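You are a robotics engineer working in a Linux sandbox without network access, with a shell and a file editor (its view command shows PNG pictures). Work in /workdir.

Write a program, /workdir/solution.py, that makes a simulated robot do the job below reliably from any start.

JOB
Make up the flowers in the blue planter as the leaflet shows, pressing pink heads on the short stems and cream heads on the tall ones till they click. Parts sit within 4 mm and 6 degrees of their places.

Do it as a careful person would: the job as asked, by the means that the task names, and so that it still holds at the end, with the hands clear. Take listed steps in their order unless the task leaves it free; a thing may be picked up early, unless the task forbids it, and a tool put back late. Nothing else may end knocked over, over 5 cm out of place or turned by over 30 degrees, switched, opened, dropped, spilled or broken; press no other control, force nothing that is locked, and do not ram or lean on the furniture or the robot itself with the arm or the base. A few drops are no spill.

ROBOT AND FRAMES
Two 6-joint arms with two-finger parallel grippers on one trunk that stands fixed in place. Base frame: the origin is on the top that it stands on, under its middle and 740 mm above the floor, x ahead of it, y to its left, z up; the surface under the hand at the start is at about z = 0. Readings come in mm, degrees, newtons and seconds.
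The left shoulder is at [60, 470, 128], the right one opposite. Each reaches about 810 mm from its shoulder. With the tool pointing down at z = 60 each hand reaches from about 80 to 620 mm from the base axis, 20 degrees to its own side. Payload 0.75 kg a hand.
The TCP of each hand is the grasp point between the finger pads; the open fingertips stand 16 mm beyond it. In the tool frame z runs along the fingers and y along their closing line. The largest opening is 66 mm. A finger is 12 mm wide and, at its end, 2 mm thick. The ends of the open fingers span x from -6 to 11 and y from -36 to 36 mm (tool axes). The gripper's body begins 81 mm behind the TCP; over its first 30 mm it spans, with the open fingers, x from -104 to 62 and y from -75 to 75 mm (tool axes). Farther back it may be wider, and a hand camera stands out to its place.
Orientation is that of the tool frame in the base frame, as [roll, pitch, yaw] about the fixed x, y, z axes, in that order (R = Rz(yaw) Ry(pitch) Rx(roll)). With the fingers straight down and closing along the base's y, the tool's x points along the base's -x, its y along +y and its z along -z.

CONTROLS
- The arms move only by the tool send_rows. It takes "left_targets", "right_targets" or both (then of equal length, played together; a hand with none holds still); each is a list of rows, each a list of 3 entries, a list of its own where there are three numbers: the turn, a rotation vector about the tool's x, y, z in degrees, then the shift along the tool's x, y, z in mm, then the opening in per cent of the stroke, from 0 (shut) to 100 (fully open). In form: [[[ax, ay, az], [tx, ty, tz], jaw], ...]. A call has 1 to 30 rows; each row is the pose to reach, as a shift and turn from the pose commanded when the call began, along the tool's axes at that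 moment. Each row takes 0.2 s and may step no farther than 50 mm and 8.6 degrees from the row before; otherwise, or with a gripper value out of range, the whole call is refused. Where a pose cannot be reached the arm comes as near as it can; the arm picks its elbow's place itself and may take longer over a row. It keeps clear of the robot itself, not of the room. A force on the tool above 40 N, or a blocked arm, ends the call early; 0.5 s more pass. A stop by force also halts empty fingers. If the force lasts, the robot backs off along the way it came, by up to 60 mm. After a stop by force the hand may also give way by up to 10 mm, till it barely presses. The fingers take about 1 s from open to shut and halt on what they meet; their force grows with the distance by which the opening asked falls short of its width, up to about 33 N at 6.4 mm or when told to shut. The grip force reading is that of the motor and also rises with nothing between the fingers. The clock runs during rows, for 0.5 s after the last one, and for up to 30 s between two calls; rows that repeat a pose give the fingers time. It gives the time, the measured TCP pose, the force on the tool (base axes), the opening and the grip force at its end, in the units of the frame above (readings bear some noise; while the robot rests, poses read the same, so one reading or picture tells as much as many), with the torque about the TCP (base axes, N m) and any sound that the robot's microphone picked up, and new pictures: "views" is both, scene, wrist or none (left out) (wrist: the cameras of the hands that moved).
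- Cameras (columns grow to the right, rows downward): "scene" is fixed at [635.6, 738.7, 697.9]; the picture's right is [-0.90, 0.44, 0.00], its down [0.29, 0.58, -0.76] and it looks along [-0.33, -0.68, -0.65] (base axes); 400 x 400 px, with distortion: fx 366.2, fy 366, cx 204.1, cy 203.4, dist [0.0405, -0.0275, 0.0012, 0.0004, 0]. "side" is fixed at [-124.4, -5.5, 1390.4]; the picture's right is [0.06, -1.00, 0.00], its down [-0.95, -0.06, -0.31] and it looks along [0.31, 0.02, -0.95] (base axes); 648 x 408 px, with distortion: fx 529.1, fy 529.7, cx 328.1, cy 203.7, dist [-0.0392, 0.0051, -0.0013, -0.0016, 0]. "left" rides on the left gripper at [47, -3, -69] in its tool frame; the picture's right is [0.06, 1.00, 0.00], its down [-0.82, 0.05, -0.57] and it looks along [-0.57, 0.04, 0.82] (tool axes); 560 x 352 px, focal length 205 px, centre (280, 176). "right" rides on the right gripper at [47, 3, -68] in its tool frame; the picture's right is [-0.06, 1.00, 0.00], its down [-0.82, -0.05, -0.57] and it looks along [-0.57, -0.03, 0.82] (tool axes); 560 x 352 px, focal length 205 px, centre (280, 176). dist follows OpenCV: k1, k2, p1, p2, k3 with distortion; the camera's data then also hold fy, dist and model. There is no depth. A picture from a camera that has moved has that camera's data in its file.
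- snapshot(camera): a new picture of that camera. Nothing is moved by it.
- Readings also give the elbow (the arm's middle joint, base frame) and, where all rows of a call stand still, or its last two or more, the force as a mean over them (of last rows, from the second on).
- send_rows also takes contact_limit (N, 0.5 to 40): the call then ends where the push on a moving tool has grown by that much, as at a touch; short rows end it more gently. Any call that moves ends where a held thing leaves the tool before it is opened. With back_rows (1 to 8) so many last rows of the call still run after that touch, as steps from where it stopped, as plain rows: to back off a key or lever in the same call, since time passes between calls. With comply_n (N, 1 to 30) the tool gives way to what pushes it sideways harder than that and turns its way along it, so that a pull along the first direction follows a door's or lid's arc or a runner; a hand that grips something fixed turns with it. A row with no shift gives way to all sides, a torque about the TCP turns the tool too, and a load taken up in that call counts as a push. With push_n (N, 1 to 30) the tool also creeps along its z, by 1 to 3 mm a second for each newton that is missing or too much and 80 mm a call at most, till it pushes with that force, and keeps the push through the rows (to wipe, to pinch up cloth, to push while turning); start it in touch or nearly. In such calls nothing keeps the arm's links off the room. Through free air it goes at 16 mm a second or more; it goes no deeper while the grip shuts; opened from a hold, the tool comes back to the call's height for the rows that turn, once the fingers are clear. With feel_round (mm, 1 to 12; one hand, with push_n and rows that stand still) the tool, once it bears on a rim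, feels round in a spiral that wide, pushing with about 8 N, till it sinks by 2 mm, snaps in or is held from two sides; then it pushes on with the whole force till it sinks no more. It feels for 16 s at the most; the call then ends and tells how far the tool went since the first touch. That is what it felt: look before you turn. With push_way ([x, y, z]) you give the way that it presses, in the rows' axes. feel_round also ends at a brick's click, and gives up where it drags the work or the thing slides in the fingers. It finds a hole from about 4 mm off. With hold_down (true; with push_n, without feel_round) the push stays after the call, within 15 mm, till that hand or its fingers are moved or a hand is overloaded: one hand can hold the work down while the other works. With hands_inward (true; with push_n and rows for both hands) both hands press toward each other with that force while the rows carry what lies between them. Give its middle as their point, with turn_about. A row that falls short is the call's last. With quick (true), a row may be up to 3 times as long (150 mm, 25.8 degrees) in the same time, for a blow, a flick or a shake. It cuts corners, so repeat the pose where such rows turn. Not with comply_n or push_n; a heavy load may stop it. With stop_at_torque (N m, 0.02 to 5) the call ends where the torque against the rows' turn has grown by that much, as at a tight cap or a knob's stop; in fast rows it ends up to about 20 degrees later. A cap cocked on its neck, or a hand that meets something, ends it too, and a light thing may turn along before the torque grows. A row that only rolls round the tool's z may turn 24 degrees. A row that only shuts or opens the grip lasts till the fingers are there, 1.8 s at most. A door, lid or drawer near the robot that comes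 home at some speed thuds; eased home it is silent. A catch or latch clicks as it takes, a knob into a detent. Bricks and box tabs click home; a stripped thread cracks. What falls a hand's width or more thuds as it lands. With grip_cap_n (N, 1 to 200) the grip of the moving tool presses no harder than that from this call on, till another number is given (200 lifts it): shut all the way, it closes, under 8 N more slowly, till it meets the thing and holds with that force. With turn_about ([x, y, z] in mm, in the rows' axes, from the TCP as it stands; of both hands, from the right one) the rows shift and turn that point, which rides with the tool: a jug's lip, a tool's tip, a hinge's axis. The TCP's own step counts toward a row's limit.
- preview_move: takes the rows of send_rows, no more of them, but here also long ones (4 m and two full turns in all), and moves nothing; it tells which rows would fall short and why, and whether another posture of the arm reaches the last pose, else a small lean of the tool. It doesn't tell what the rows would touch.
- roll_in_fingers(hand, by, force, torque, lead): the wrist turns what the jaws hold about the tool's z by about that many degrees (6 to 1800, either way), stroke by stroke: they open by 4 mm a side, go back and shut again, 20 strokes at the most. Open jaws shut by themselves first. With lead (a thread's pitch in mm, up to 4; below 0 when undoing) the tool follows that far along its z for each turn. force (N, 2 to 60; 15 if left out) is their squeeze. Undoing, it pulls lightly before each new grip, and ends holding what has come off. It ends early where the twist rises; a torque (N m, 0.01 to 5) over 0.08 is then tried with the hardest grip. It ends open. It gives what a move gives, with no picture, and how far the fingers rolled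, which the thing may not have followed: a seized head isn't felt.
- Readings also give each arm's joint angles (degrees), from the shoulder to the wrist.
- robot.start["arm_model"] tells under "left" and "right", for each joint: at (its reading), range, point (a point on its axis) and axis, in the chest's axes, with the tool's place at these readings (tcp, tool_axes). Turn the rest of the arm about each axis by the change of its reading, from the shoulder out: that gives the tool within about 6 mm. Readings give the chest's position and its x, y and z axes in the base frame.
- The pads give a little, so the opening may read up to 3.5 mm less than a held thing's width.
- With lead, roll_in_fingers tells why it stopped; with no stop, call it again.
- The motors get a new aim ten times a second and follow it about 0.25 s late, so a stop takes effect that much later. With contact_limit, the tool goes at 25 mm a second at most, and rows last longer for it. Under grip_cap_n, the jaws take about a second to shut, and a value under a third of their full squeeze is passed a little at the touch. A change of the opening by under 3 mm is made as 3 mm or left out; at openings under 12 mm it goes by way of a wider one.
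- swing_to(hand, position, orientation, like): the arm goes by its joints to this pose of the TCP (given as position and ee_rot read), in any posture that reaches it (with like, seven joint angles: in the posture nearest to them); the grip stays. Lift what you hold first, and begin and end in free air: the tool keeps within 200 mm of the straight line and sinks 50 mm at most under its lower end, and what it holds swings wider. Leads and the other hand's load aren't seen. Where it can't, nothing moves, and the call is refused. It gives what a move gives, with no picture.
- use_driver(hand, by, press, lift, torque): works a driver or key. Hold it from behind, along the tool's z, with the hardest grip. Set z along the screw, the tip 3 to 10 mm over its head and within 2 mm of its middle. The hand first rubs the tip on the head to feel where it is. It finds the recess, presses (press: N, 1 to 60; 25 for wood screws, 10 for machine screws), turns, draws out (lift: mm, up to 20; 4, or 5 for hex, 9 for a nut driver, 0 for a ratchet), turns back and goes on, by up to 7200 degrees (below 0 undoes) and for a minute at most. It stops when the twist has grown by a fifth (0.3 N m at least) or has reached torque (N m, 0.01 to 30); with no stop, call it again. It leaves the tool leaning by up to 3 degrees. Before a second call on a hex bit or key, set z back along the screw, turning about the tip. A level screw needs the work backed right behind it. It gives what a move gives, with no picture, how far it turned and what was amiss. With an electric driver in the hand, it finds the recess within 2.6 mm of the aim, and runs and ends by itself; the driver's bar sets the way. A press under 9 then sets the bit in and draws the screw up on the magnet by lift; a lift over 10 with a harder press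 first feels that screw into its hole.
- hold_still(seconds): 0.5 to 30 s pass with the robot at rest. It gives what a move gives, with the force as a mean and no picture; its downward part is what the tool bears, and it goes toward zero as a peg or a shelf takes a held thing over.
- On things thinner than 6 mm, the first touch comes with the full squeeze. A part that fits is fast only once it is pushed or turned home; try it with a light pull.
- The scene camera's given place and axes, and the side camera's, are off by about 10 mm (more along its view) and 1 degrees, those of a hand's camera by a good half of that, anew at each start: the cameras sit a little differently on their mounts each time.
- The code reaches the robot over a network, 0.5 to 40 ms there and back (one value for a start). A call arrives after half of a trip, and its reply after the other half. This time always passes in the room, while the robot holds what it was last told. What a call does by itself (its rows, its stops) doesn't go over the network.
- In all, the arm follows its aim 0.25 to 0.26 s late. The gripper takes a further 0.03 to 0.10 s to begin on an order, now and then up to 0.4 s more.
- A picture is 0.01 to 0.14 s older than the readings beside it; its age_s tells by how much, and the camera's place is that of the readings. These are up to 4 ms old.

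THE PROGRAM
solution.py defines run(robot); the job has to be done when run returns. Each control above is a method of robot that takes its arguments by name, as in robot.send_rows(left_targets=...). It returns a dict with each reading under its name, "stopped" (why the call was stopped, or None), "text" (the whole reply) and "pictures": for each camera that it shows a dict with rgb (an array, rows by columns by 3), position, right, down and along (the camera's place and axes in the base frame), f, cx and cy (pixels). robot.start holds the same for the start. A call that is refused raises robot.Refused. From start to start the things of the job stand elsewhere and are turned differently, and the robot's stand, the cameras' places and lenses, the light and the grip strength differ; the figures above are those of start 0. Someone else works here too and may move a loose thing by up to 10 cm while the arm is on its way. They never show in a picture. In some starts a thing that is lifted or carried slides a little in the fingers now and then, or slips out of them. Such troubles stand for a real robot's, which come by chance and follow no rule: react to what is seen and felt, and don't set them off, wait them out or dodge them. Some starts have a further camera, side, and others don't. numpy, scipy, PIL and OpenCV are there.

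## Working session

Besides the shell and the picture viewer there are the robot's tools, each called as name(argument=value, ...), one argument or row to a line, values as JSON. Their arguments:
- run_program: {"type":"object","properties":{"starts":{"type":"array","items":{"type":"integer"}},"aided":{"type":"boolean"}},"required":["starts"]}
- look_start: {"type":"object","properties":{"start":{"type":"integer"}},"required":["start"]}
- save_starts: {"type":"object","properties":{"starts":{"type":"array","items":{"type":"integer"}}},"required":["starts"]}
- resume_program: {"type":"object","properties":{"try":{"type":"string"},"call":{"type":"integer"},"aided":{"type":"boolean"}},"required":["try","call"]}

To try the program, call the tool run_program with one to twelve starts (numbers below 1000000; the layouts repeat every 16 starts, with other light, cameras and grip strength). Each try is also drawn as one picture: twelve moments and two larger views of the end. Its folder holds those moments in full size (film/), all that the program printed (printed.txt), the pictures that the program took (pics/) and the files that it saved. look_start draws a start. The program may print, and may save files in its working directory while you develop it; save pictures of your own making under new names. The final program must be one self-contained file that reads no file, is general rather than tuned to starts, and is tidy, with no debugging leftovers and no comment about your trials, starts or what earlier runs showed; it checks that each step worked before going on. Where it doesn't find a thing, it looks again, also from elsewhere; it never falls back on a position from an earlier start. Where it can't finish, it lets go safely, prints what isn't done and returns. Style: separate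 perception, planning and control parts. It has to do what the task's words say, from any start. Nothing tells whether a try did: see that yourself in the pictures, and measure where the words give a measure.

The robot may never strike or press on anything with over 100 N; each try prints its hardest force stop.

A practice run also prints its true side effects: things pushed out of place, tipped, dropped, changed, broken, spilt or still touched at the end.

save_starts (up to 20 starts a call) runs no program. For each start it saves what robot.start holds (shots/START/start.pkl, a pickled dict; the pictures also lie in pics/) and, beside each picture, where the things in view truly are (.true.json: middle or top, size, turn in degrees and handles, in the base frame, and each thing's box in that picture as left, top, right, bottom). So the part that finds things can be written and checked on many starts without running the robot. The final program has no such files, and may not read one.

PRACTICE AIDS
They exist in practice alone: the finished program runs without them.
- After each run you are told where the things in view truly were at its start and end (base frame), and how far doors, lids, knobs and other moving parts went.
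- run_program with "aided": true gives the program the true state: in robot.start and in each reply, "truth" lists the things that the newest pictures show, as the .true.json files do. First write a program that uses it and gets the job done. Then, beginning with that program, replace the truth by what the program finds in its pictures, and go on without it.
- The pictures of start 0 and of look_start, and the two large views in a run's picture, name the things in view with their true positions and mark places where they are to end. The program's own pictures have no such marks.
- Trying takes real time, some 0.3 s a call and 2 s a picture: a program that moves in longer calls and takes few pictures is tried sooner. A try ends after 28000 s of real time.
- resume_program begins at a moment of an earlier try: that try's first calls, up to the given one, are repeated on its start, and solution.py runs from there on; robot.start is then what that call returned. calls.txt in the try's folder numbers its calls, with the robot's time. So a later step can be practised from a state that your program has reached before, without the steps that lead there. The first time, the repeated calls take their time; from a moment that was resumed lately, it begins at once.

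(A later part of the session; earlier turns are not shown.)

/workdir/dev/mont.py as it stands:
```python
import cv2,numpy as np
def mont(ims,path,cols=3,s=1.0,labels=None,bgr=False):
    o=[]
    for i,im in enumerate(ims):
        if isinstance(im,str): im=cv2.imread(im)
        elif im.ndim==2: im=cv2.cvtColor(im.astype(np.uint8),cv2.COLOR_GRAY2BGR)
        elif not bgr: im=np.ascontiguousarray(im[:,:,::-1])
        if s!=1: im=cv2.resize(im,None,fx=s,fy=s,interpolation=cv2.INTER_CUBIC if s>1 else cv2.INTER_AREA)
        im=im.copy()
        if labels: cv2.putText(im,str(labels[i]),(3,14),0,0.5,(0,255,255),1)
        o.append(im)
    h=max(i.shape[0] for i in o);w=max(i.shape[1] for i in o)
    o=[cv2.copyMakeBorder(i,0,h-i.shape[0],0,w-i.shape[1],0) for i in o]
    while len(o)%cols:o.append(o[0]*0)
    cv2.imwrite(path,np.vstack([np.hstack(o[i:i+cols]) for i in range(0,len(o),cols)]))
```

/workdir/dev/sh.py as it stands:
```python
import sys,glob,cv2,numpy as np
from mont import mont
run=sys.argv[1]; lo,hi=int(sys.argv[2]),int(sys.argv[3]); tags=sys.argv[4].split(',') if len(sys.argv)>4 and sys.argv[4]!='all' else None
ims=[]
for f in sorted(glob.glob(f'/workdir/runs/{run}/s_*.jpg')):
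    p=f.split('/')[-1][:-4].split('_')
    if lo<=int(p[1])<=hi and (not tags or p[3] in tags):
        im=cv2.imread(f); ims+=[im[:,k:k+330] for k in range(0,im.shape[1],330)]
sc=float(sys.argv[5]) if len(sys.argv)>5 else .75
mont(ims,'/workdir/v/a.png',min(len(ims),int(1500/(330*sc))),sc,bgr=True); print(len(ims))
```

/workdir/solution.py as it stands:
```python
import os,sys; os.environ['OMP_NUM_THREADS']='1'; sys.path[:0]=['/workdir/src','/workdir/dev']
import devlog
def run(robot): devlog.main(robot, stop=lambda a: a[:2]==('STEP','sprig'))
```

run_program(
  starts=[25,5009,70005,5012,80004,80014,5023,17],
  aided=true,
)

```text
start 25: the program ran to its end; ended at 216 s after 126 calls; force stops 0; side effects: none; picture: runs/043_start25/film.png
truly, at the start (base frame, mm): blue stoneware planter middle [334.0, 116.0, 22.0], turned -91.0 degrees; drilled oak block middle [435.0, 120.0, 25.0], turned -90.0 degrees; leaf sprig middle [142.0, -148.0, 26.0], turned 35.0 degrees; leaf sprig middle [600.0, -238.0, 26.0], turned -21.0 degrees; leaf sprig middle [514.0, -14.0, 25.0], turned -143.0 degrees; leaf sprig middle [221.0, -257.0, 26.0], turned 104.0 degrees; short flower stem middle [405.0, -104.0, 73.0], turned -90.0 degrees; short flower stem middle [405.0, -170.0, 73.0], turned -90.0 degrees; short flower stem middle [405.0, -236.0, 73.0], turned -90.0 degrees; tall flower stem middle [463.0, -74.0, 97.0], turned -90.0 degrees; tall flower stem middle [463.0, -140.0, 97.0], turned -90.0 degrees; tall flower stem middle [463.0, -206.0, 97.0], turned -90.0 degrees; tall flower stem middle [463.0, -271.0, 97.0], turned -90.0 degrees; pink flower head middle [244.0, 194.0, 20.0], turned 75.0 degrees; pink flower head middle [393.0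, 388.0, 30.0], turned 76.0 degrees; pink flower head middle [422.0, 486.0, 30.0], turned -3.0 degrees
truly, at the end (base frame, mm): blue stoneware planter middle [334.0, 116.0, 22.0], turned -91.0 degrees; drilled oak block middle [334.0, 116.0, 33.0], turned -91.0 degrees; leaf sprig middle [142.0, -148.0, 26.0], turned 35.0 degrees; leaf sprig middle [600.0, -238.0, 26.0], turned -21.0 degrees; leaf sprig middle [514.0, -14.0, 26.0], turned -144.0 degrees; leaf sprig middle [221.0, -257.0, 26.0], turned 104.0 degrees; short flower stem middle [405.0, -104.0, 73.0], turned -90.0 degrees; short flower stem middle [405.0, -170.0, 73.0], turned -90.0 degrees; short flower stem middle [405.0, -236.0, 73.0], turned -90.0 degrees; tall flower stem middle [463.0, -74.0, 97.0], turned -90.0 degrees; tall flower stem middle [463.0, -140.0, 97.0], turned -90.0 degrees; tall flower stem middle [463.0, -206.0, 97.0], turned -90.0 degrees; tall flower stem middle [463.0, -271.0, 97.0], turned -90.0 degrees; pink flower head middle [244.0, 194.0, 20.0], turned 75.0 degrees; pink flower head middle [393.0, 388.0, 30.0], turned 76.0 degrees; pink flower head middle [422.0, 486.0, 30.0], turned -3.0 degrees

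start 5009: the program ran to its end; ended at 238 s after 150 calls; force stops 0; side effects: none; picture: runs/043_start5009/film.png
truly, at the start (base frame, mm): blue stoneware planter middle [227.0, 124.0, 22.0], turned -101.0 degrees; drilled oak block middle [474.0, 70.0, 25.0], turned -112.0 degrees; leaf sprig middle [394.0, -316.0, 39.0], turned 54.0 degrees; leaf sprig middle [116.0, -206.0, 26.0], turned -99.0 degrees; leaf sprig middle [324.0, -160.0, 26.0], turned 100.0 degrees; leaf sprig middle [733.0, -204.0, 16.0], turned -90.0 degrees; short flower stem middle [458.0, -134.0, 73.0], turned -89.0 degrees; short flower stem middle [459.0, -200.0, 73.0], turned -89.0 degrees; short flower stem middle [460.0, -265.0, 73.0], turned -89.0 degrees; tall flower stem middle [515.0, -102.0, 97.0], turned -89.0 degrees; tall flower stem middle [516.0, -168.0, 97.0], turned -89.0 degrees; tall flower stem middle [517.0, -234.0, 97.0], turned -89.0 degrees; tall flower stem middle [519.0, -299.0, 97.0], turned -89.0 degrees; pink flower head middle [336.0, 120.0, 20.0], turned -105.0 degrees; pink flower head middle [237.0, 563.0, 20.0], turned 61.0 degrees; pink flower head middle [319.0, 411.0, 30.0], turned 21.0 degrees
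truly, at the end (base frame, mm): blue stoneware planter middle [227.0, 126.0, 22.0], turned -102.0 degrees; drilled oak block middle [226.0, 127.0, 33.0], turned -102.0 degrees; leaf sprig middle [394.0, -316.0, 39.0], turned 54.0 degrees; leaf sprig middle [116.0, -206.0, 26.0], turned -99.0 degrees; leaf sprig middle [324.0, -160.0, 26.0], turned 100.0 degrees; leaf sprig middle [733.0, -204.0, 16.0], turned -90.0 degrees; short flower stem middle [458.0, -134.0, 73.0], turned -89.0 degrees; short flower stem middle [459.0, -200.0, 73.0], turned -89.0 degrees; short flower stem middle [460.0, -265.0, 73.0], turned -89.0 degrees; tall flower stem middle [515.0, -102.0, 97.0], turned -89.0 degrees; tall flower stem middle [516.0, -168.0, 97.0], turned -89.0 degrees; tall flower stem middle [517.0, -234.0, 97.0], turned -89.0 degrees; tall flower stem middle [519.0, -299.0, 97.0], turned -89.0 degrees; pink flower head middle [336.0, 120.0, 20.0], turned -105.0 degrees; pink flower head middle [237.0, 563.0, 20.0], turned 61.0 degrees; pink flower head middle [319.0, 411.0, 30.0], turned 21.0 degrees

start 70005: the program ran to its end; ended at 307 s after 147 calls; force stops 0; side effects: none; picture: runs/043_start70005/film.png
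truly, at the start (base frame, mm): blue stoneware planter middle [185.0, 256.0, 22.0], turned 7.0 degrees; drilled oak block middle [462.0, 142.0, 25.0], turned 117.0 degrees; leaf sprig middle [275.0, 102.0, 26.0], turned 119.0 degrees; leaf sprig middle [598.0, -139.0, 26.0], turned -63.0 degrees; leaf sprig middle [168.0, -146.0, 26.0], turned 46.0 degrees; leaf sprig middle [320.0, -168.0, 55.0], turned -63.0 degrees; short flower stem middle [405.0, -54.0, 73.0], turned -90.0 degrees; short flower stem middle [405.0, -120.0, 73.0], turned -90.0 degrees; short flower stem middle [405.0, -186.0, 73.0], turned -90.0 degrees; tall flower stem middle [463.0, -24.0, 97.0], turned -90.0 degrees; tall flower stem middle [463.0, -90.0, 97.0], turned -90.0 degrees; tall flower stem middle [463.0, -156.0, 97.0], turned -90.0 degrees; tall flower stem middle [463.0, -221.0, 97.0], turned -90.0 degrees; pink flower head middle [195.0, 391.0, 20.0], turned 174.0 degrees; pink flower head middle [450.0, 416.0, 30.0], turned -82.0 degrees; pink flower head middle [398.0, 618.0, 20.0], turned 7.0 degrees
truly, at the end (base frame, mm): blue stoneware planter middle [185.0, 256.0, 22.0], turned 7.0 degrees; drilled oak block middle [186.0, 256.0, 33.0], turned -173.0 degrees; leaf sprig middle [275.0, 102.0, 26.0], turned 119.0 degrees; leaf sprig middle [598.0, -139.0, 26.0], turned -63.0 degrees; leaf sprig middle [168.0, -146.0, 26.0], turned 46.0 degrees; leaf sprig middle [320.0, -168.0, 55.0], turned -63.0 degrees; short flower stem middle [405.0, -54.0, 73.0], turned -90.0 degrees; short flower stem middle [405.0, -120.0, 73.0], turned -90.0 degrees; short flower stem middle [405.0, -186.0, 73.0], turned -90.0 degrees; tall flower stem middle [463.0, -24.0, 97.0], turned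 -90.0 degrees; tall flower stem middle [463.0, -90.0, 97.0], turned -90.0 degrees; tall flower stem middle [463.0, -156.0, 97.0], turned -90.0 degrees; tall flower stem middle [463.0, -221.0, 97.0], turned -90.0 degrees; pink flower head middle [195.0, 391.0, 20.0], turned 174.0 degrees; pink flower head middle [450.0, 416.0, 30.0], turned -82.0 degrees; pink flower head middle [398.0, 618.0, 20.0], turned 7.0 degrees
block: the block has slipped in the fingers

start 5012: the program ran to its end; ended at 274 s after 156 calls; force stops 0; side effects: none; picture: runs/043_start5012/film.png
truly, at the start (base frame, mm): blue stoneware planter middle [285.0, 270.0, 22.0], turned -90.0 degrees; drilled oak block middle [506.0, 255.0, 25.0], turned -99.0 degrees; leaf sprig middle [385.0, 179.0, 26.0], turned 56.0 degrees; leaf sprig middle [558.0, -7.0, 26.0], turned -91.0 degrees; leaf sprig middle [567.0, -106.0, 26.0], turned -25.0 degrees; leaf sprig middle [168.0, -145.0, 26.0], turned -164.0 degrees; short flower stem middle [405.0, 46.0, 73.0], turned -90.0 degrees; short flower stem middle [405.0, -20.0, 73.0], turned -90.0 degrees; short flower stem middle [405.0, -86.0, 73.0], turned -90.0 degrees; tall flower stem middle [463.0, 76.0, 97.0], turned -90.0 degrees; tall flower stem middle [463.0, 10.0, 97.0], turned -90.0 degrees; tall flower stem middle [463.0, -56.0, 97.0], turned -90.0 degrees; tall flower stem middle [463.0, -121.0, 97.0], turned -90.0 degrees; pink flower head middle [474.0, 531.0, 30.0], turned -10.0 degrees; pink flower head middle [405.0, 511.0, 30.0], turned -59.0 degrees; pink flower head middle [539.0, 604.0, 20.0], turned 24.0 degrees
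truly, at the end (base frame, mm): blue stoneware planter middle [286.0, 271.0, 22.0], turned -90.0 degrees; drilled oak block middle [285.0, 272.0, 33.0], turned -90.0 degrees; leaf sprig middle [385.0, 179.0, 26.0], turned 56.0 degrees; leaf sprig middle [558.0, -7.0, 26.0], turned -91.0 degrees; leaf sprig middle [567.0, -106.0, 26.0], turned -25.0 degrees; leaf sprig middle [168.0, -145.0, 26.0], turned -164.0 degrees; short flower stem middle [405.0, 46.0, 73.0], turned -90.0 degrees; short flower stem middle [405.0, -20.0, 73.0], turned -90.0 degrees; short flower stem middle [405.0, -86.0, 73.0], turned -90.0 degrees; tall flower stem middle [463.0, 76.0, 97.0], turned -90.0 degrees; tall flower stem middle [463.0, 10.0, 97.0], turned -90.0 degrees; tall flower stem middle [463.0, -56.0, 97.0], turned -90.0 degrees; tall flower stem middle [463.0, -121.0, 97.0], turned -90.0 degrees; pink flower head middle [474.0, 531.0, 30.0], turned -10.0 degrees; pink flower head middle [405.0, 511.0, 30.0], turned -59.0 degrees; pink flower head middle [539.0, 604.0, 20.0], turned 24.0 degrees

start 80004: the program ran to its end; ended at 2376 s after 1024 calls; force stops 0; side effects: fl block is still touched; picture: runs/043_start80004/film.png
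truly, at the start (base frame, mm): blue stoneware planter middle [285.0, 270.0, 22.0], turned -90.0 degrees; drilled oak block middle [506.0, 255.0, 25.0], turned -99.0 degrees; leaf sprig middle [385.0, 179.0, 26.0], turned 56.0 degrees; leaf sprig middle [558.0, -7.0, 26.0], turned -91.0 degrees; leaf sprig middle [567.0, -106.0, 26.0], turned -25.0 degrees; leaf sprig middle [168.0, -145.0, 26.0], turned -164.0 degrees; short flower stem middle [405.0, 46.0, 73.0], turned -90.0 degrees; short flower stem middle [405.0, -20.0, 73.0], turned -90.0 degrees; short flower stem middle [405.0, -86.0, 73.0], turned -90.0 degrees; tall flower stem middle [463.0, 76.0, 97.0], turned -90.0 degrees; tall flower stem middle [463.0, 10.0, 97.0], turned -90.0 degrees; tall flower stem middle [463.0, -56.0, 97.0], turned -90.0 degrees; tall flower stem middle [463.0, -121.0, 97.0], turned -90.0 degrees; pink flower head middle [474.0, 531.0, 30.0], turned -10.0 degrees; pink flower head middle [405.0, 511.0, 30.0], turned -59.0 degrees; pink flower head middle [539.0, 604.0, 20.0], turned 24.0 degrees
truly, at the end (base frame, mm): blue stoneware planter middle [281.0, 273.0, 22.0], turned -90.0 degrees; drilled oak block middle [279.0, 322.0, 102.0], turned -90.0 degrees; leaf sprig middle [385.0, 179.0, 26.0], turned 56.0 degrees; leaf sprig middle [558.0, -7.0, 26.0], turned -91.0 degrees; leaf sprig middle [567.0, -106.0, 26.0], turned -25.0 degrees; leaf sprig middle [168.0, -145.0, 26.0], turned -164.0 degrees; short flower stem middle [405.0, 46.0, 73.0], turned -90.0 degrees; short flower stem middle [405.0, -20.0, 73.0], turned -90.0 degrees; short flower stem middle [405.0, -86.0, 73.0], turned -90.0 degrees; tall flower stem middle [463.0, 76.0, 97.0], turned -90.0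 degrees; tall flower stem middle [463.0, 10.0, 97.0], turned -90.0 degrees; tall flower stem middle [463.0, -56.0, 97.0], turned -90.0 degrees; tall flower stem middle [463.0, -121.0, 97.0], turned -90.0 degrees; pink flower head middle [474.0, 531.0, 30.0], turned -10.0 degrees; pink flower head middle [405.0, 511.0, 30.0], turned -59.0 degrees; pink flower head middle [539.0, 604.0, 20.0], turned 24.0 degrees
block: the block and its place cannot be seen well
block: the block and its place cannot be seen well
block: the block and its place cannot be seen well
block: the block and its place cannot be seen well
block: the block and its place cannot be seen well
block: the block and its place cannot be seen well
block: the block did not go into the planter
block: the block and its place cannot be seen well
block: the block and its place cannot be seen well
block: the block did not go into the planter
block: the block did not go into the planter
block: the block did not go into the planter
block: the block did not go into the planter
block: the block did not go into the planter
block: the block did not go into the planter
block: the block did not go into the planter
block: the block did not go into the planter
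block: the block and its place cannot be seen well
block: the block did not go into the planter
block: the block did not go into the planter

start 80014: the program ran to its end; ended at 303 s after 181 calls; force stops 0; side effects: none; picture: runs/043_start80014/film.png
truly, at the start (base frame, mm): blue stoneware planter middle [235.0, 120.0, 22.0], turned -90.0 degrees; drilled oak block middle [429.0, 100.0, 25.0], turned -83.0 degrees; leaf sprig middle [537.0, -188.0, 26.0], turned 166.0 degrees; leaf sprig middle [124.0, -215.0, 26.0], turned -152.0 degrees; leaf sprig middle [286.0, -257.0, 41.0], turned -60.0 degrees; leaf sprig middle [108.0, -16.0, 26.0], turned -12.0 degrees; short flower stem middle [352.0, -129.0, 73.0], turned -90.0 degrees; short flower stem middle [352.0, -195.0, 73.0], turned -90.0 degrees; short flower stem middle [352.0, -261.0, 73.0], turned -90.0 degrees; tall flower stem middle [409.0, -98.0, 97.0], turned -90.0 degrees; tall flower stem middle [409.0, -164.0, 97.0], turned -90.0 degrees; tall flower stem middle [410.0, -230.0, 97.0], turned -90.0 degrees; tall flower stem middle [410.0, -295.0, 97.0], turned -90.0 degrees; pink flower head middle [401.0, 515.0, 20.0], turned 11.0 degrees; pink flower head middle [513.0, 404.0, 20.0], turned -142.0 degrees; pink flower head middle [331.0, 204.0, 20.0], turned -165.0 degrees
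truly, at the end (base frame, mm): blue stoneware planter middle [234.0, 121.0, 22.0], turned -90.0 degrees; drilled oak block middle [233.0, 122.0, 33.0], turned -90.0 degrees; leaf sprig middle [537.0, -188.0, 26.0], turned 166.0 degrees; leaf sprig middle [124.0, -215.0, 26.0], turned -152.0 degrees; leaf sprig middle [286.0, -257.0, 41.0], turned -60.0 degrees; leaf sprig middle [108.0, -16.0, 26.0], turned -12.0 degrees; short flower stem middle [352.0, -129.0, 73.0], turned -90.0 degrees; short flower stem middle [352.0, -195.0, 73.0], turned -90.0 degrees; short flower stem middle [352.0, -261.0, 73.0], turned -90.0 degrees; tall flower stem middle [409.0, -98.0, 97.0], turned -90.0 degrees; tall flower stem middle [409.0, -164.0, 97.0], turned -90.0 degrees; tall flower stem middle [410.0, -230.0, 97.0], turned -90.0 degrees; tall flower stem middle [410.0, -295.0, 97.0], turned -90.0 degrees; pink flower head middle [401.0, 515.0, 20.0], turned 11.0 degrees; pink flower head middle [513.0, 404.0, 20.0], turned -142.0 degrees; pink flower head middle [331.0, 204.0, 20.0], turned -165.0 degrees
block: the block did not go into the planter

start 5023: the program ran to its end; ended at 273 s after 173 calls; force stops 0; side effects: none; picture: runs/043_start5023/film.png
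truly, at the start (base frame, mm): blue stoneware planter middle [195.0, -115.0, 22.0], turned 105.0 degrees; drilled oak block middle [353.0, 70.0, 25.0], turned 87.0 degrees; leaf sprig middle [303.0, -259.0, 25.0], turned 6.0 degrees; leaf sprig middle [537.0, -94.0, 26.0], turned -131.0 degrees; leaf sprig middle [602.0, -305.0, 26.0], turned 11.0 degrees; leaf sprig middle [529.0, -172.0, 25.0], turned 180.0 degrees; short flower stem middle [405.0, -154.0, 73.0], turned -90.0 degrees; short flower stem middle [405.0, -220.0, 73.0], turned -90.0 degrees; short flower stem middle [405.0, -286.0, 73.0], turned -90.0 degrees; tall flower stem middle [463.0, -124.0, 97.0], turned -90.0 degrees; tall flower stem middle [463.0, -190.0, 97.0], turned -90.0 degrees; tall flower stem middle [463.0, -256.0, 97.0], turned -90.0 degrees; tall flower stem middle [463.0, -321.0, 97.0], turned -90.0 degrees; pink flower head middle [223.0, 161.0, 20.0], turned 7.0 degrees; pink flower head middle [453.0, 58.0, 20.0], turned 85.0 degrees; pink flower head middle [190.0, 519.0, 20.0], turned -35.0 degrees
truly, at the end (base frame, mm): blue stoneware planter middle [194.0, -116.0, 22.0], turned 105.0 degrees; drilled oak block middle [193.0, -115.0, 33.0], turned 105.0 degrees; leaf sprig middle [303.0, -259.0, 25.0], turned 6.0 degrees; leaf sprig middle [537.0, -94.0, 26.0], turned -131.0 degrees; leaf sprig middle [602.0, -305.0, 26.0], turned 11.0 degrees; leaf sprig middle [529.0, -172.0, 25.0], turned 180.0 degrees; short flower stem middle [405.0, -154.0, 73.0], turned -90.0 degrees; short flower stem middle [405.0, -220.0, 73.0], turned -90.0 degrees; short flower stem middle [405.0, -286.0, 73.0], turned -90.0 degrees; tall flower stem middle [463.0, -124.0, 97.0],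 turned -90.0 degrees; tall flower stem middle [463.0, -190.0, 97.0], turned -90.0 degrees; tall flower stem middle [463.0, -256.0, 97.0], turned -90.0 degrees; tall flower stem middle [463.0, -321.0, 97.0], turned -90.0 degrees; pink flower head middle [223.0, 161.0, 20.0], turned 7.0 degrees; pink flower head middle [453.0, 58.0, 20.0], turned 85.0 degrees; pink flower head middle [190.0, 519.0, 20.0], turned -35.0 degrees

start 17: the program ran to its end; ended at 240 s after 150 calls; force stops 0; side effects: none; picture: runs/043_start17/film.png
truly, at the start (base frame, mm): blue stoneware planter middle [227.0, 124.0, 22.0], turned -101.0 degrees; drilled oak block middle [474.0, 70.0, 25.0], turned -112.0 degrees; leaf sprig middle [394.0, -316.0, 39.0], turned 54.0 degrees; leaf sprig middle [116.0, -206.0, 26.0], turned -99.0 degrees; leaf sprig middle [324.0, -160.0, 26.0], turned 100.0 degrees; leaf sprig middle [733.0, -204.0, 16.0], turned -90.0 degrees; short flower stem middle [458.0, -134.0, 73.0], turned -89.0 degrees; short flower stem middle [459.0, -200.0, 73.0], turned -89.0 degrees; short flower stem middle [460.0, -265.0, 73.0], turned -89.0 degrees; tall flower stem middle [515.0, -102.0, 97.0], turned -89.0 degrees; tall flower stem middle [516.0, -168.0, 97.0], turned -89.0 degrees; tall flower stem middle [517.0, -234.0, 97.0], turned -89.0 degrees; tall flower stem middle [519.0, -299.0, 97.0], turned -89.0 degrees; pink flower head middle [336.0, 120.0, 20.0], turned -105.0 degrees; pink flower head middle [237.0, 563.0, 20.0], turned 61.0 degrees; pink flower head middle [319.0, 411.0, 30.0], turned 21.0 degrees
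truly, at the end (base frame, mm): blue stoneware planter middle [229.0, 126.0, 22.0], turned -101.0 degrees; drilled oak block middle [228.0, 128.0, 33.0], turned -101.0 degrees; leaf sprig middle [394.0, -316.0, 39.0], turned 54.0 degrees; leaf sprig middle [116.0, -206.0, 26.0], turned -99.0 degrees; leaf sprig middle [324.0, -160.0, 26.0], turned 100.0 degrees; leaf sprig middle [733.0, -204.0, 16.0], turned -90.0 degrees; short flower stem middle [458.0, -134.0, 73.0], turned -89.0 degrees; short flower stem middle [459.0, -200.0, 73.0], turned -89.0 degrees; short flower stem middle [460.0, -265.0, 73.0], turned -89.0 degrees; tall flower stem middle [515.0, -102.0, 97.0], turned -89.0 degrees; tall flower stem middle [516.0, -168.0, 97.0], turned -89.0 degrees; tall flower stem middle [517.0, -234.0, 97.0], turned -89.0 degrees; tall flower stem middle [519.0, -299.0, 97.0], turned -89.0 degrees; pink flower head middle [336.0, 120.0, 20.0], turned -105.0 degrees; pink flower head middle [237.0, 563.0, 20.0], turned 61.0 degrees; pink flower head middle [319.0, 411.0, 30.0], turned 21.0 degrees
```

```bash
cd /workdir && cp bak/cand_v3.py solution.py; grep -v " move \|   off\|creep" runs/043_start80004/out.txt | cut -c1-170 | head -120; grep -h "dragged\|slid back" runs/043*/out.txt
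```

```text
78 box planter [0 [0]] 1 [285.9 268.   24.4]
78 box block [0 [0]] 0.95 [507.2 252.9  27.1]
78 box block [42 [0]] 0 None
78 box block [25 [-8 8]] 0 None
78 table at 2.01
78 STEP block None t=123 cpu=30 mb=419
78 PICK block [507. 253.  26.] left 0.7 1.2  
80 confirm block 0.98 226 [ 0.   0.3 -1.3] [-0.62 -0.17 -0.03]
83 confirm block 0.45 271 [-1.1  1.3 -0.1] [0.03 0.26 0.04]
85 confirm block 0.36 275 [-0.82  0.06 -0.15] [-0.01 -0.01  0.1 ]
89 closed 57.7 33.2 [ 4.8 -0.  53.5] [-0.01  0.   -1.  ]
90 HOLD block left 1.3  
93 viewpoint right [-162. -164.   92.]
94 gauge None [1 111 1]
95 viewpoint right [-162.  -94.  166.]
96 gauge None [0.97 33 0.91]
97 viewpoint right [ 126. -222.  161.]
98 gauge None [0.97 28 0.95]
99 viewpoint right [ -49. -181.  165.]
100 gauge None [0.96 23 0.7]
101 viewpoint right [-140. -241.  112.]
102 gauge [0.48 155 0.42] [1 47 1]
102    goal [285.7 268.6  43.6] change [-0.42  0.6   0.99] sd 4.16 tilt [0.9 1.9]
105 SETBACK the block and its place cannot be seen well
105 HOLD block left 4.2  
108 viewpoint right [-163. -163.   97.]
109 gauge None [0.99 87 1]
110 viewpoint right [-160.  -92.  167.]
111 gauge None [0.97 32 0.92]
112 viewpoint right [ 105. -185.  131.]
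113 gauge None [0.83 20 0.92]
114 viewpoint right [ -59. -216.  202.]
115 gauge None [1 21 0.97]
117 viewpoint right [-429. -116.  181.]
118 gauge [0.57 140 0.68] [1 69 1]
118    goal [286.4 266.8  42.6] change [ 0.3 -1.3 -0. ] sd 4.14 tilt [-1.  2.]
121 SETBACK the block and its place cannot be seen well
121 HOLD block left 7.2  
126 viewpoint right [-164. -161.   94.]
127 gauge None [1 78 1]
128 viewpoint right [-161.  -94.  166.]
129 gauge None [0.99 29 0.97]
130 viewpoint right [ 125. -220.  160.]
131 gauge None [0.95 29 0.96]
132 viewpoint right [ -57. -216.  200.]
133 gauge None [0.95 19 0.73]
135 viewpoint right [-430. -115.  173.]
136 gauge [0.57 141 0.7] [1 68 1]
136    goal [286.6 266.8  43.3] change [ 0.5 -1.2  0.6] sd 4.15 tilt [0.  1.1]
139 SETBACK the block and its place cannot be seen well
139 HOLD block left 10  
144 viewpoint right [-163. -165.   95.]
145 gauge None [1 100 1]
146 viewpoint right [-161.  -94.  165.]
147 gauge None [1 31 0.99]
148 viewpoint right [ 126. -220.  159.]
149 gauge None [0.94 26 0.93]
150 viewpoint right [ -49. -182.  168.]
151 gauge None [0.96 22 0.72]
155 viewpoint right [-430. -116.  179.]
156 gauge [0.59 139 0.73] [1 68 1]
156    goal [286.1 267.5  42.2] change [-0.   -0.55 -0.42] sd 4.15 tilt [-0.8  1.8]
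159 SETBACK the block and its place cannot be seen well
159 HOLD block left 5.3  relay
177 PICK block [140.  59.  27.] left 0.1 2.9  
179 confirm block 0.51 214 [-9.4  0.3 -0.6] [-0.26 -0.15  0.37]
182 confirm block 0.75 267 [-4.2 -0.2 -1.5] [-0.35 -0.6   0.02]
184 confirm block 0.73 299 [-0.   0.  -1.2] [-0.08 -0.05  0.04]
191 closed 57.7 33.2 [26.3 -0.  49.3] [-0.51  0.   -0.86]
192 HOLD block left 2.7  
195 viewpoint right [-163. -164.   96.]
196 gauge [0.6 124 0.91] [0.94 85 0.98]
196    goal [284.2 269.8  42.6] change [-1.9  1.8 -0.1] sd 4.2 tilt [0.75 0.33]
199 viewpoint right [  61. -223.   94.]
200 gauge None None
201 viewpoint right [  48. -181.  167.]
202 gauge [0.58 223 0.38] None
203 viewpoint right [ -60. -226.   94.]
204 gauge [0.6 104 0.12] None
205 viewpoint right [ -49. -181.  165.]
206 gauge [0.54 234 0.13] None
207 SETBACK the block and its place cannot be seen well
207 HOLD block left 5  
211 viewpoint right [-163. -165.   94.]
212 gauge [0.6 121 0.92] [0.63 43 0.68]
212    goal [283.  270.2  40.8] change [-3.1  2.2 -1.9] sd 4.25 tilt [ 0.55 -0.95]
215 viewpoint right [  59. -223.   96.]
216 gauge [0.5 100 0.34] None
217 viewpoint right [  49. -182.  163.]
218 gauge [0.58 216 0.31] None
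219 viewpoint right [ -60. -223.   97.]
220 gauge [0.59 104 0.14] None
221 viewpoint right [ -49. -180.  166.]
222 gauge [0.52 226 0.09] None
223 SETBACK the block and its place cannot be seen well
223 HOLD block left 6.4  
229 viewpoint right [-164. -163.   93.]
230 gauge None [1 111 1]
231 viewpoint right [-193. -113.  199.]
232 gauge [0.55 181 0.77] [1 33 0.98]
232    goal [284.9 268.9  41.9] change [-1.2  0.8 -0.8] sd 3.55 tilt [-1.3 -0.7]
235 viewpoint right [  59. -224.   95.]
236 gauge None [0.82 22 0.76]
237 viewpoint right [ -60. -224.   93.]
238 gauge [0.48 100 0.14] [0.95 22 0.84]
238    goal [284.4 268.5  43.1] change [-0.5 -0.4  1.2] sd 1.76 tilt [0.1  0.69]
239 viewpoint right [ 106. -184.  131.]
240 gauge [0.48 153 0.64] [0.56 8 0.68]
240    goal [285.5 269.5  41.8] change [ 1.1  1.  -1.2] sd 1.35 tilt [0.77 0.04]
252 feeling at 2.62 [-0.6 -0.2  2.6]
256    ! send_rows {'stopped': 'stopped in row 3 (left hand): it sank and bears again, or is held from two sides; the commanded pose is now the measured one', 'the left t
260 depth 22.79
270 depth 22.24
282 depth 23.35
283 SETBACK the block did not go into the planter
283 HOLD block left 7.8  
289 viewpoint right [-165. -162.   99.]
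290 gauge [0.59 105 0.9] [0.99 99 1]
290    goal [282.3 271.2  40.7] change [-3.6  2.7 -1.9] sd 4.26 tilt [0.9 7.1]
293    ! send_rows {'right hand out of reach, approached as far as the arm can': "row 13 (row 13: the arm can't take that pose from this posture; short by 4.0 mm and 3.0 
138 dragged [ -0.7 -11.4  -0. ]
147 slid back [-0.17  0.95 -0.  ]
123 dragged [-1.   0.3 -0. ]
139 dragged [ -0.7 -10.7  -0. ]
147 slid back [-0.6  1.  -0. ]
144 dragged [  1.5 -11.3  -0. ]
153 slid back [-0.5  1.  -0. ]
157 dragged [  3.2 -10.   -0. ]
167 slid back [-0.71  0.9  -0.  ]
144 dragged [ 0.3 -1.6 -0. ]
170 dragged [  0.4 -10.9  -0. ]
178 slid back [-1.4 -0.1 -0. ]
```

```bash
cd /workdir/dev && python sh.py 043_start80004 90 135 gauge 0.7
```

```text
28
```

View /workdir/v/a.png

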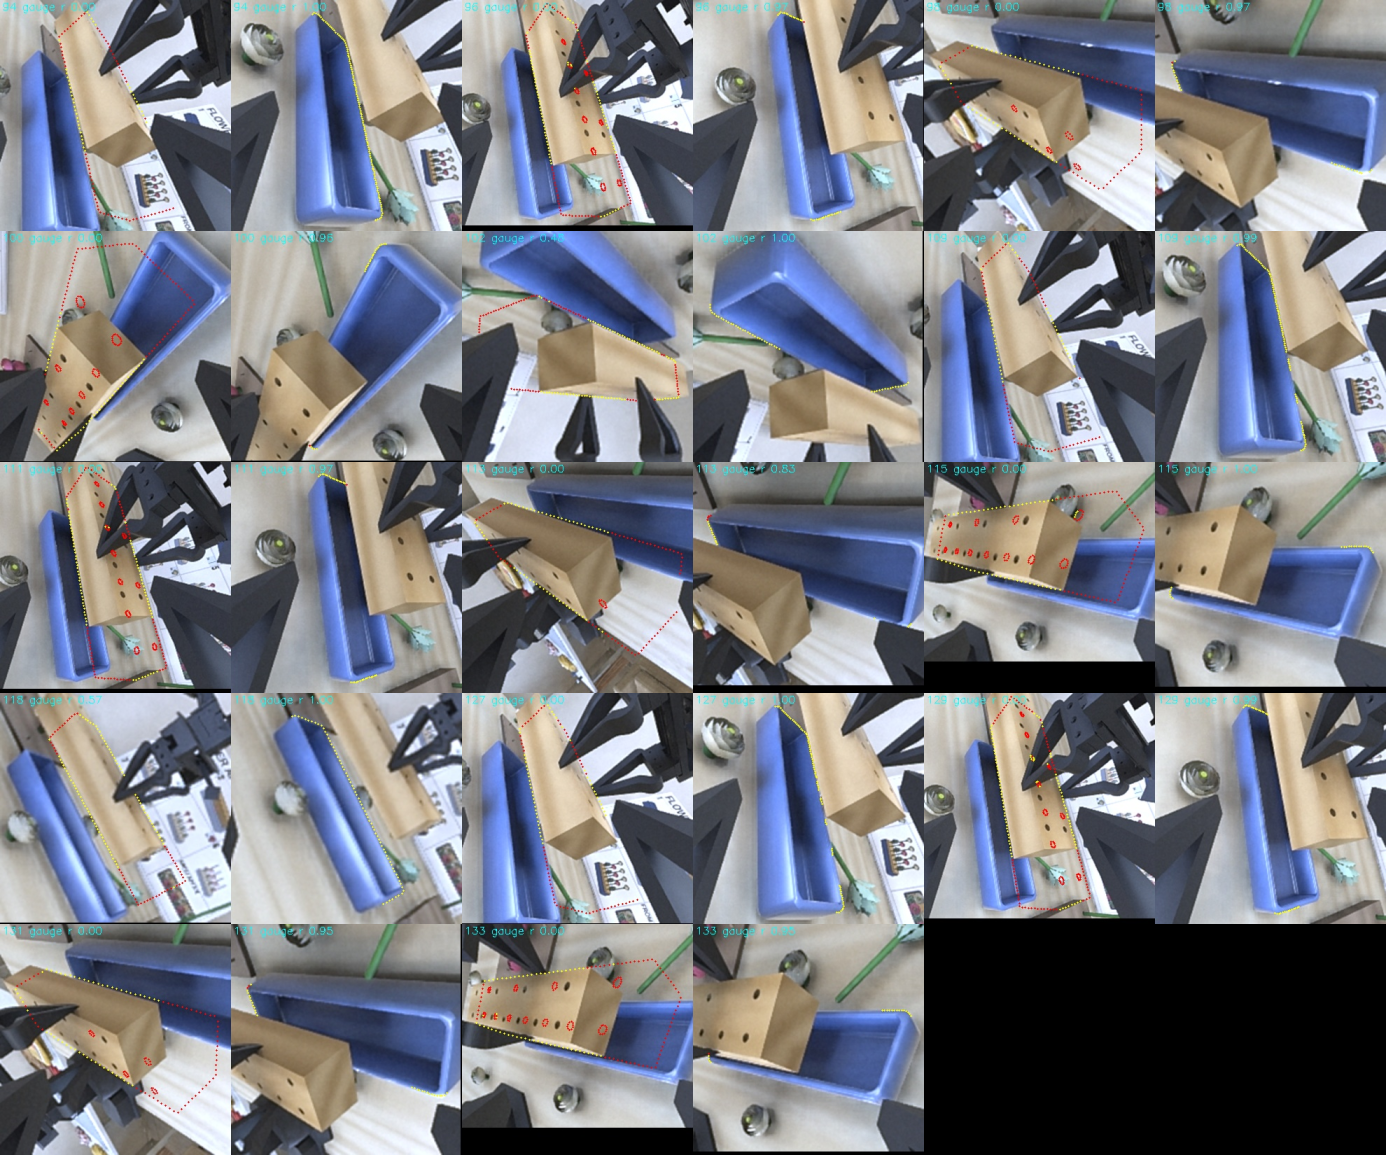

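```bash
cd /workdir; wc -l src/*.py
```

```text
   297 src/a_geom.py
   130 src/b_parts.py
   171 src/c_calib.py
   205 src/d_fit.py
   393 src/e_find.py
   213 src/f_room.py
   437 src/g_plan.py
   223 src/h_arm.py
   179 src/i_rig.py
   397 src/j_skills.py
   277 src/k_job.py
  2922 total
```

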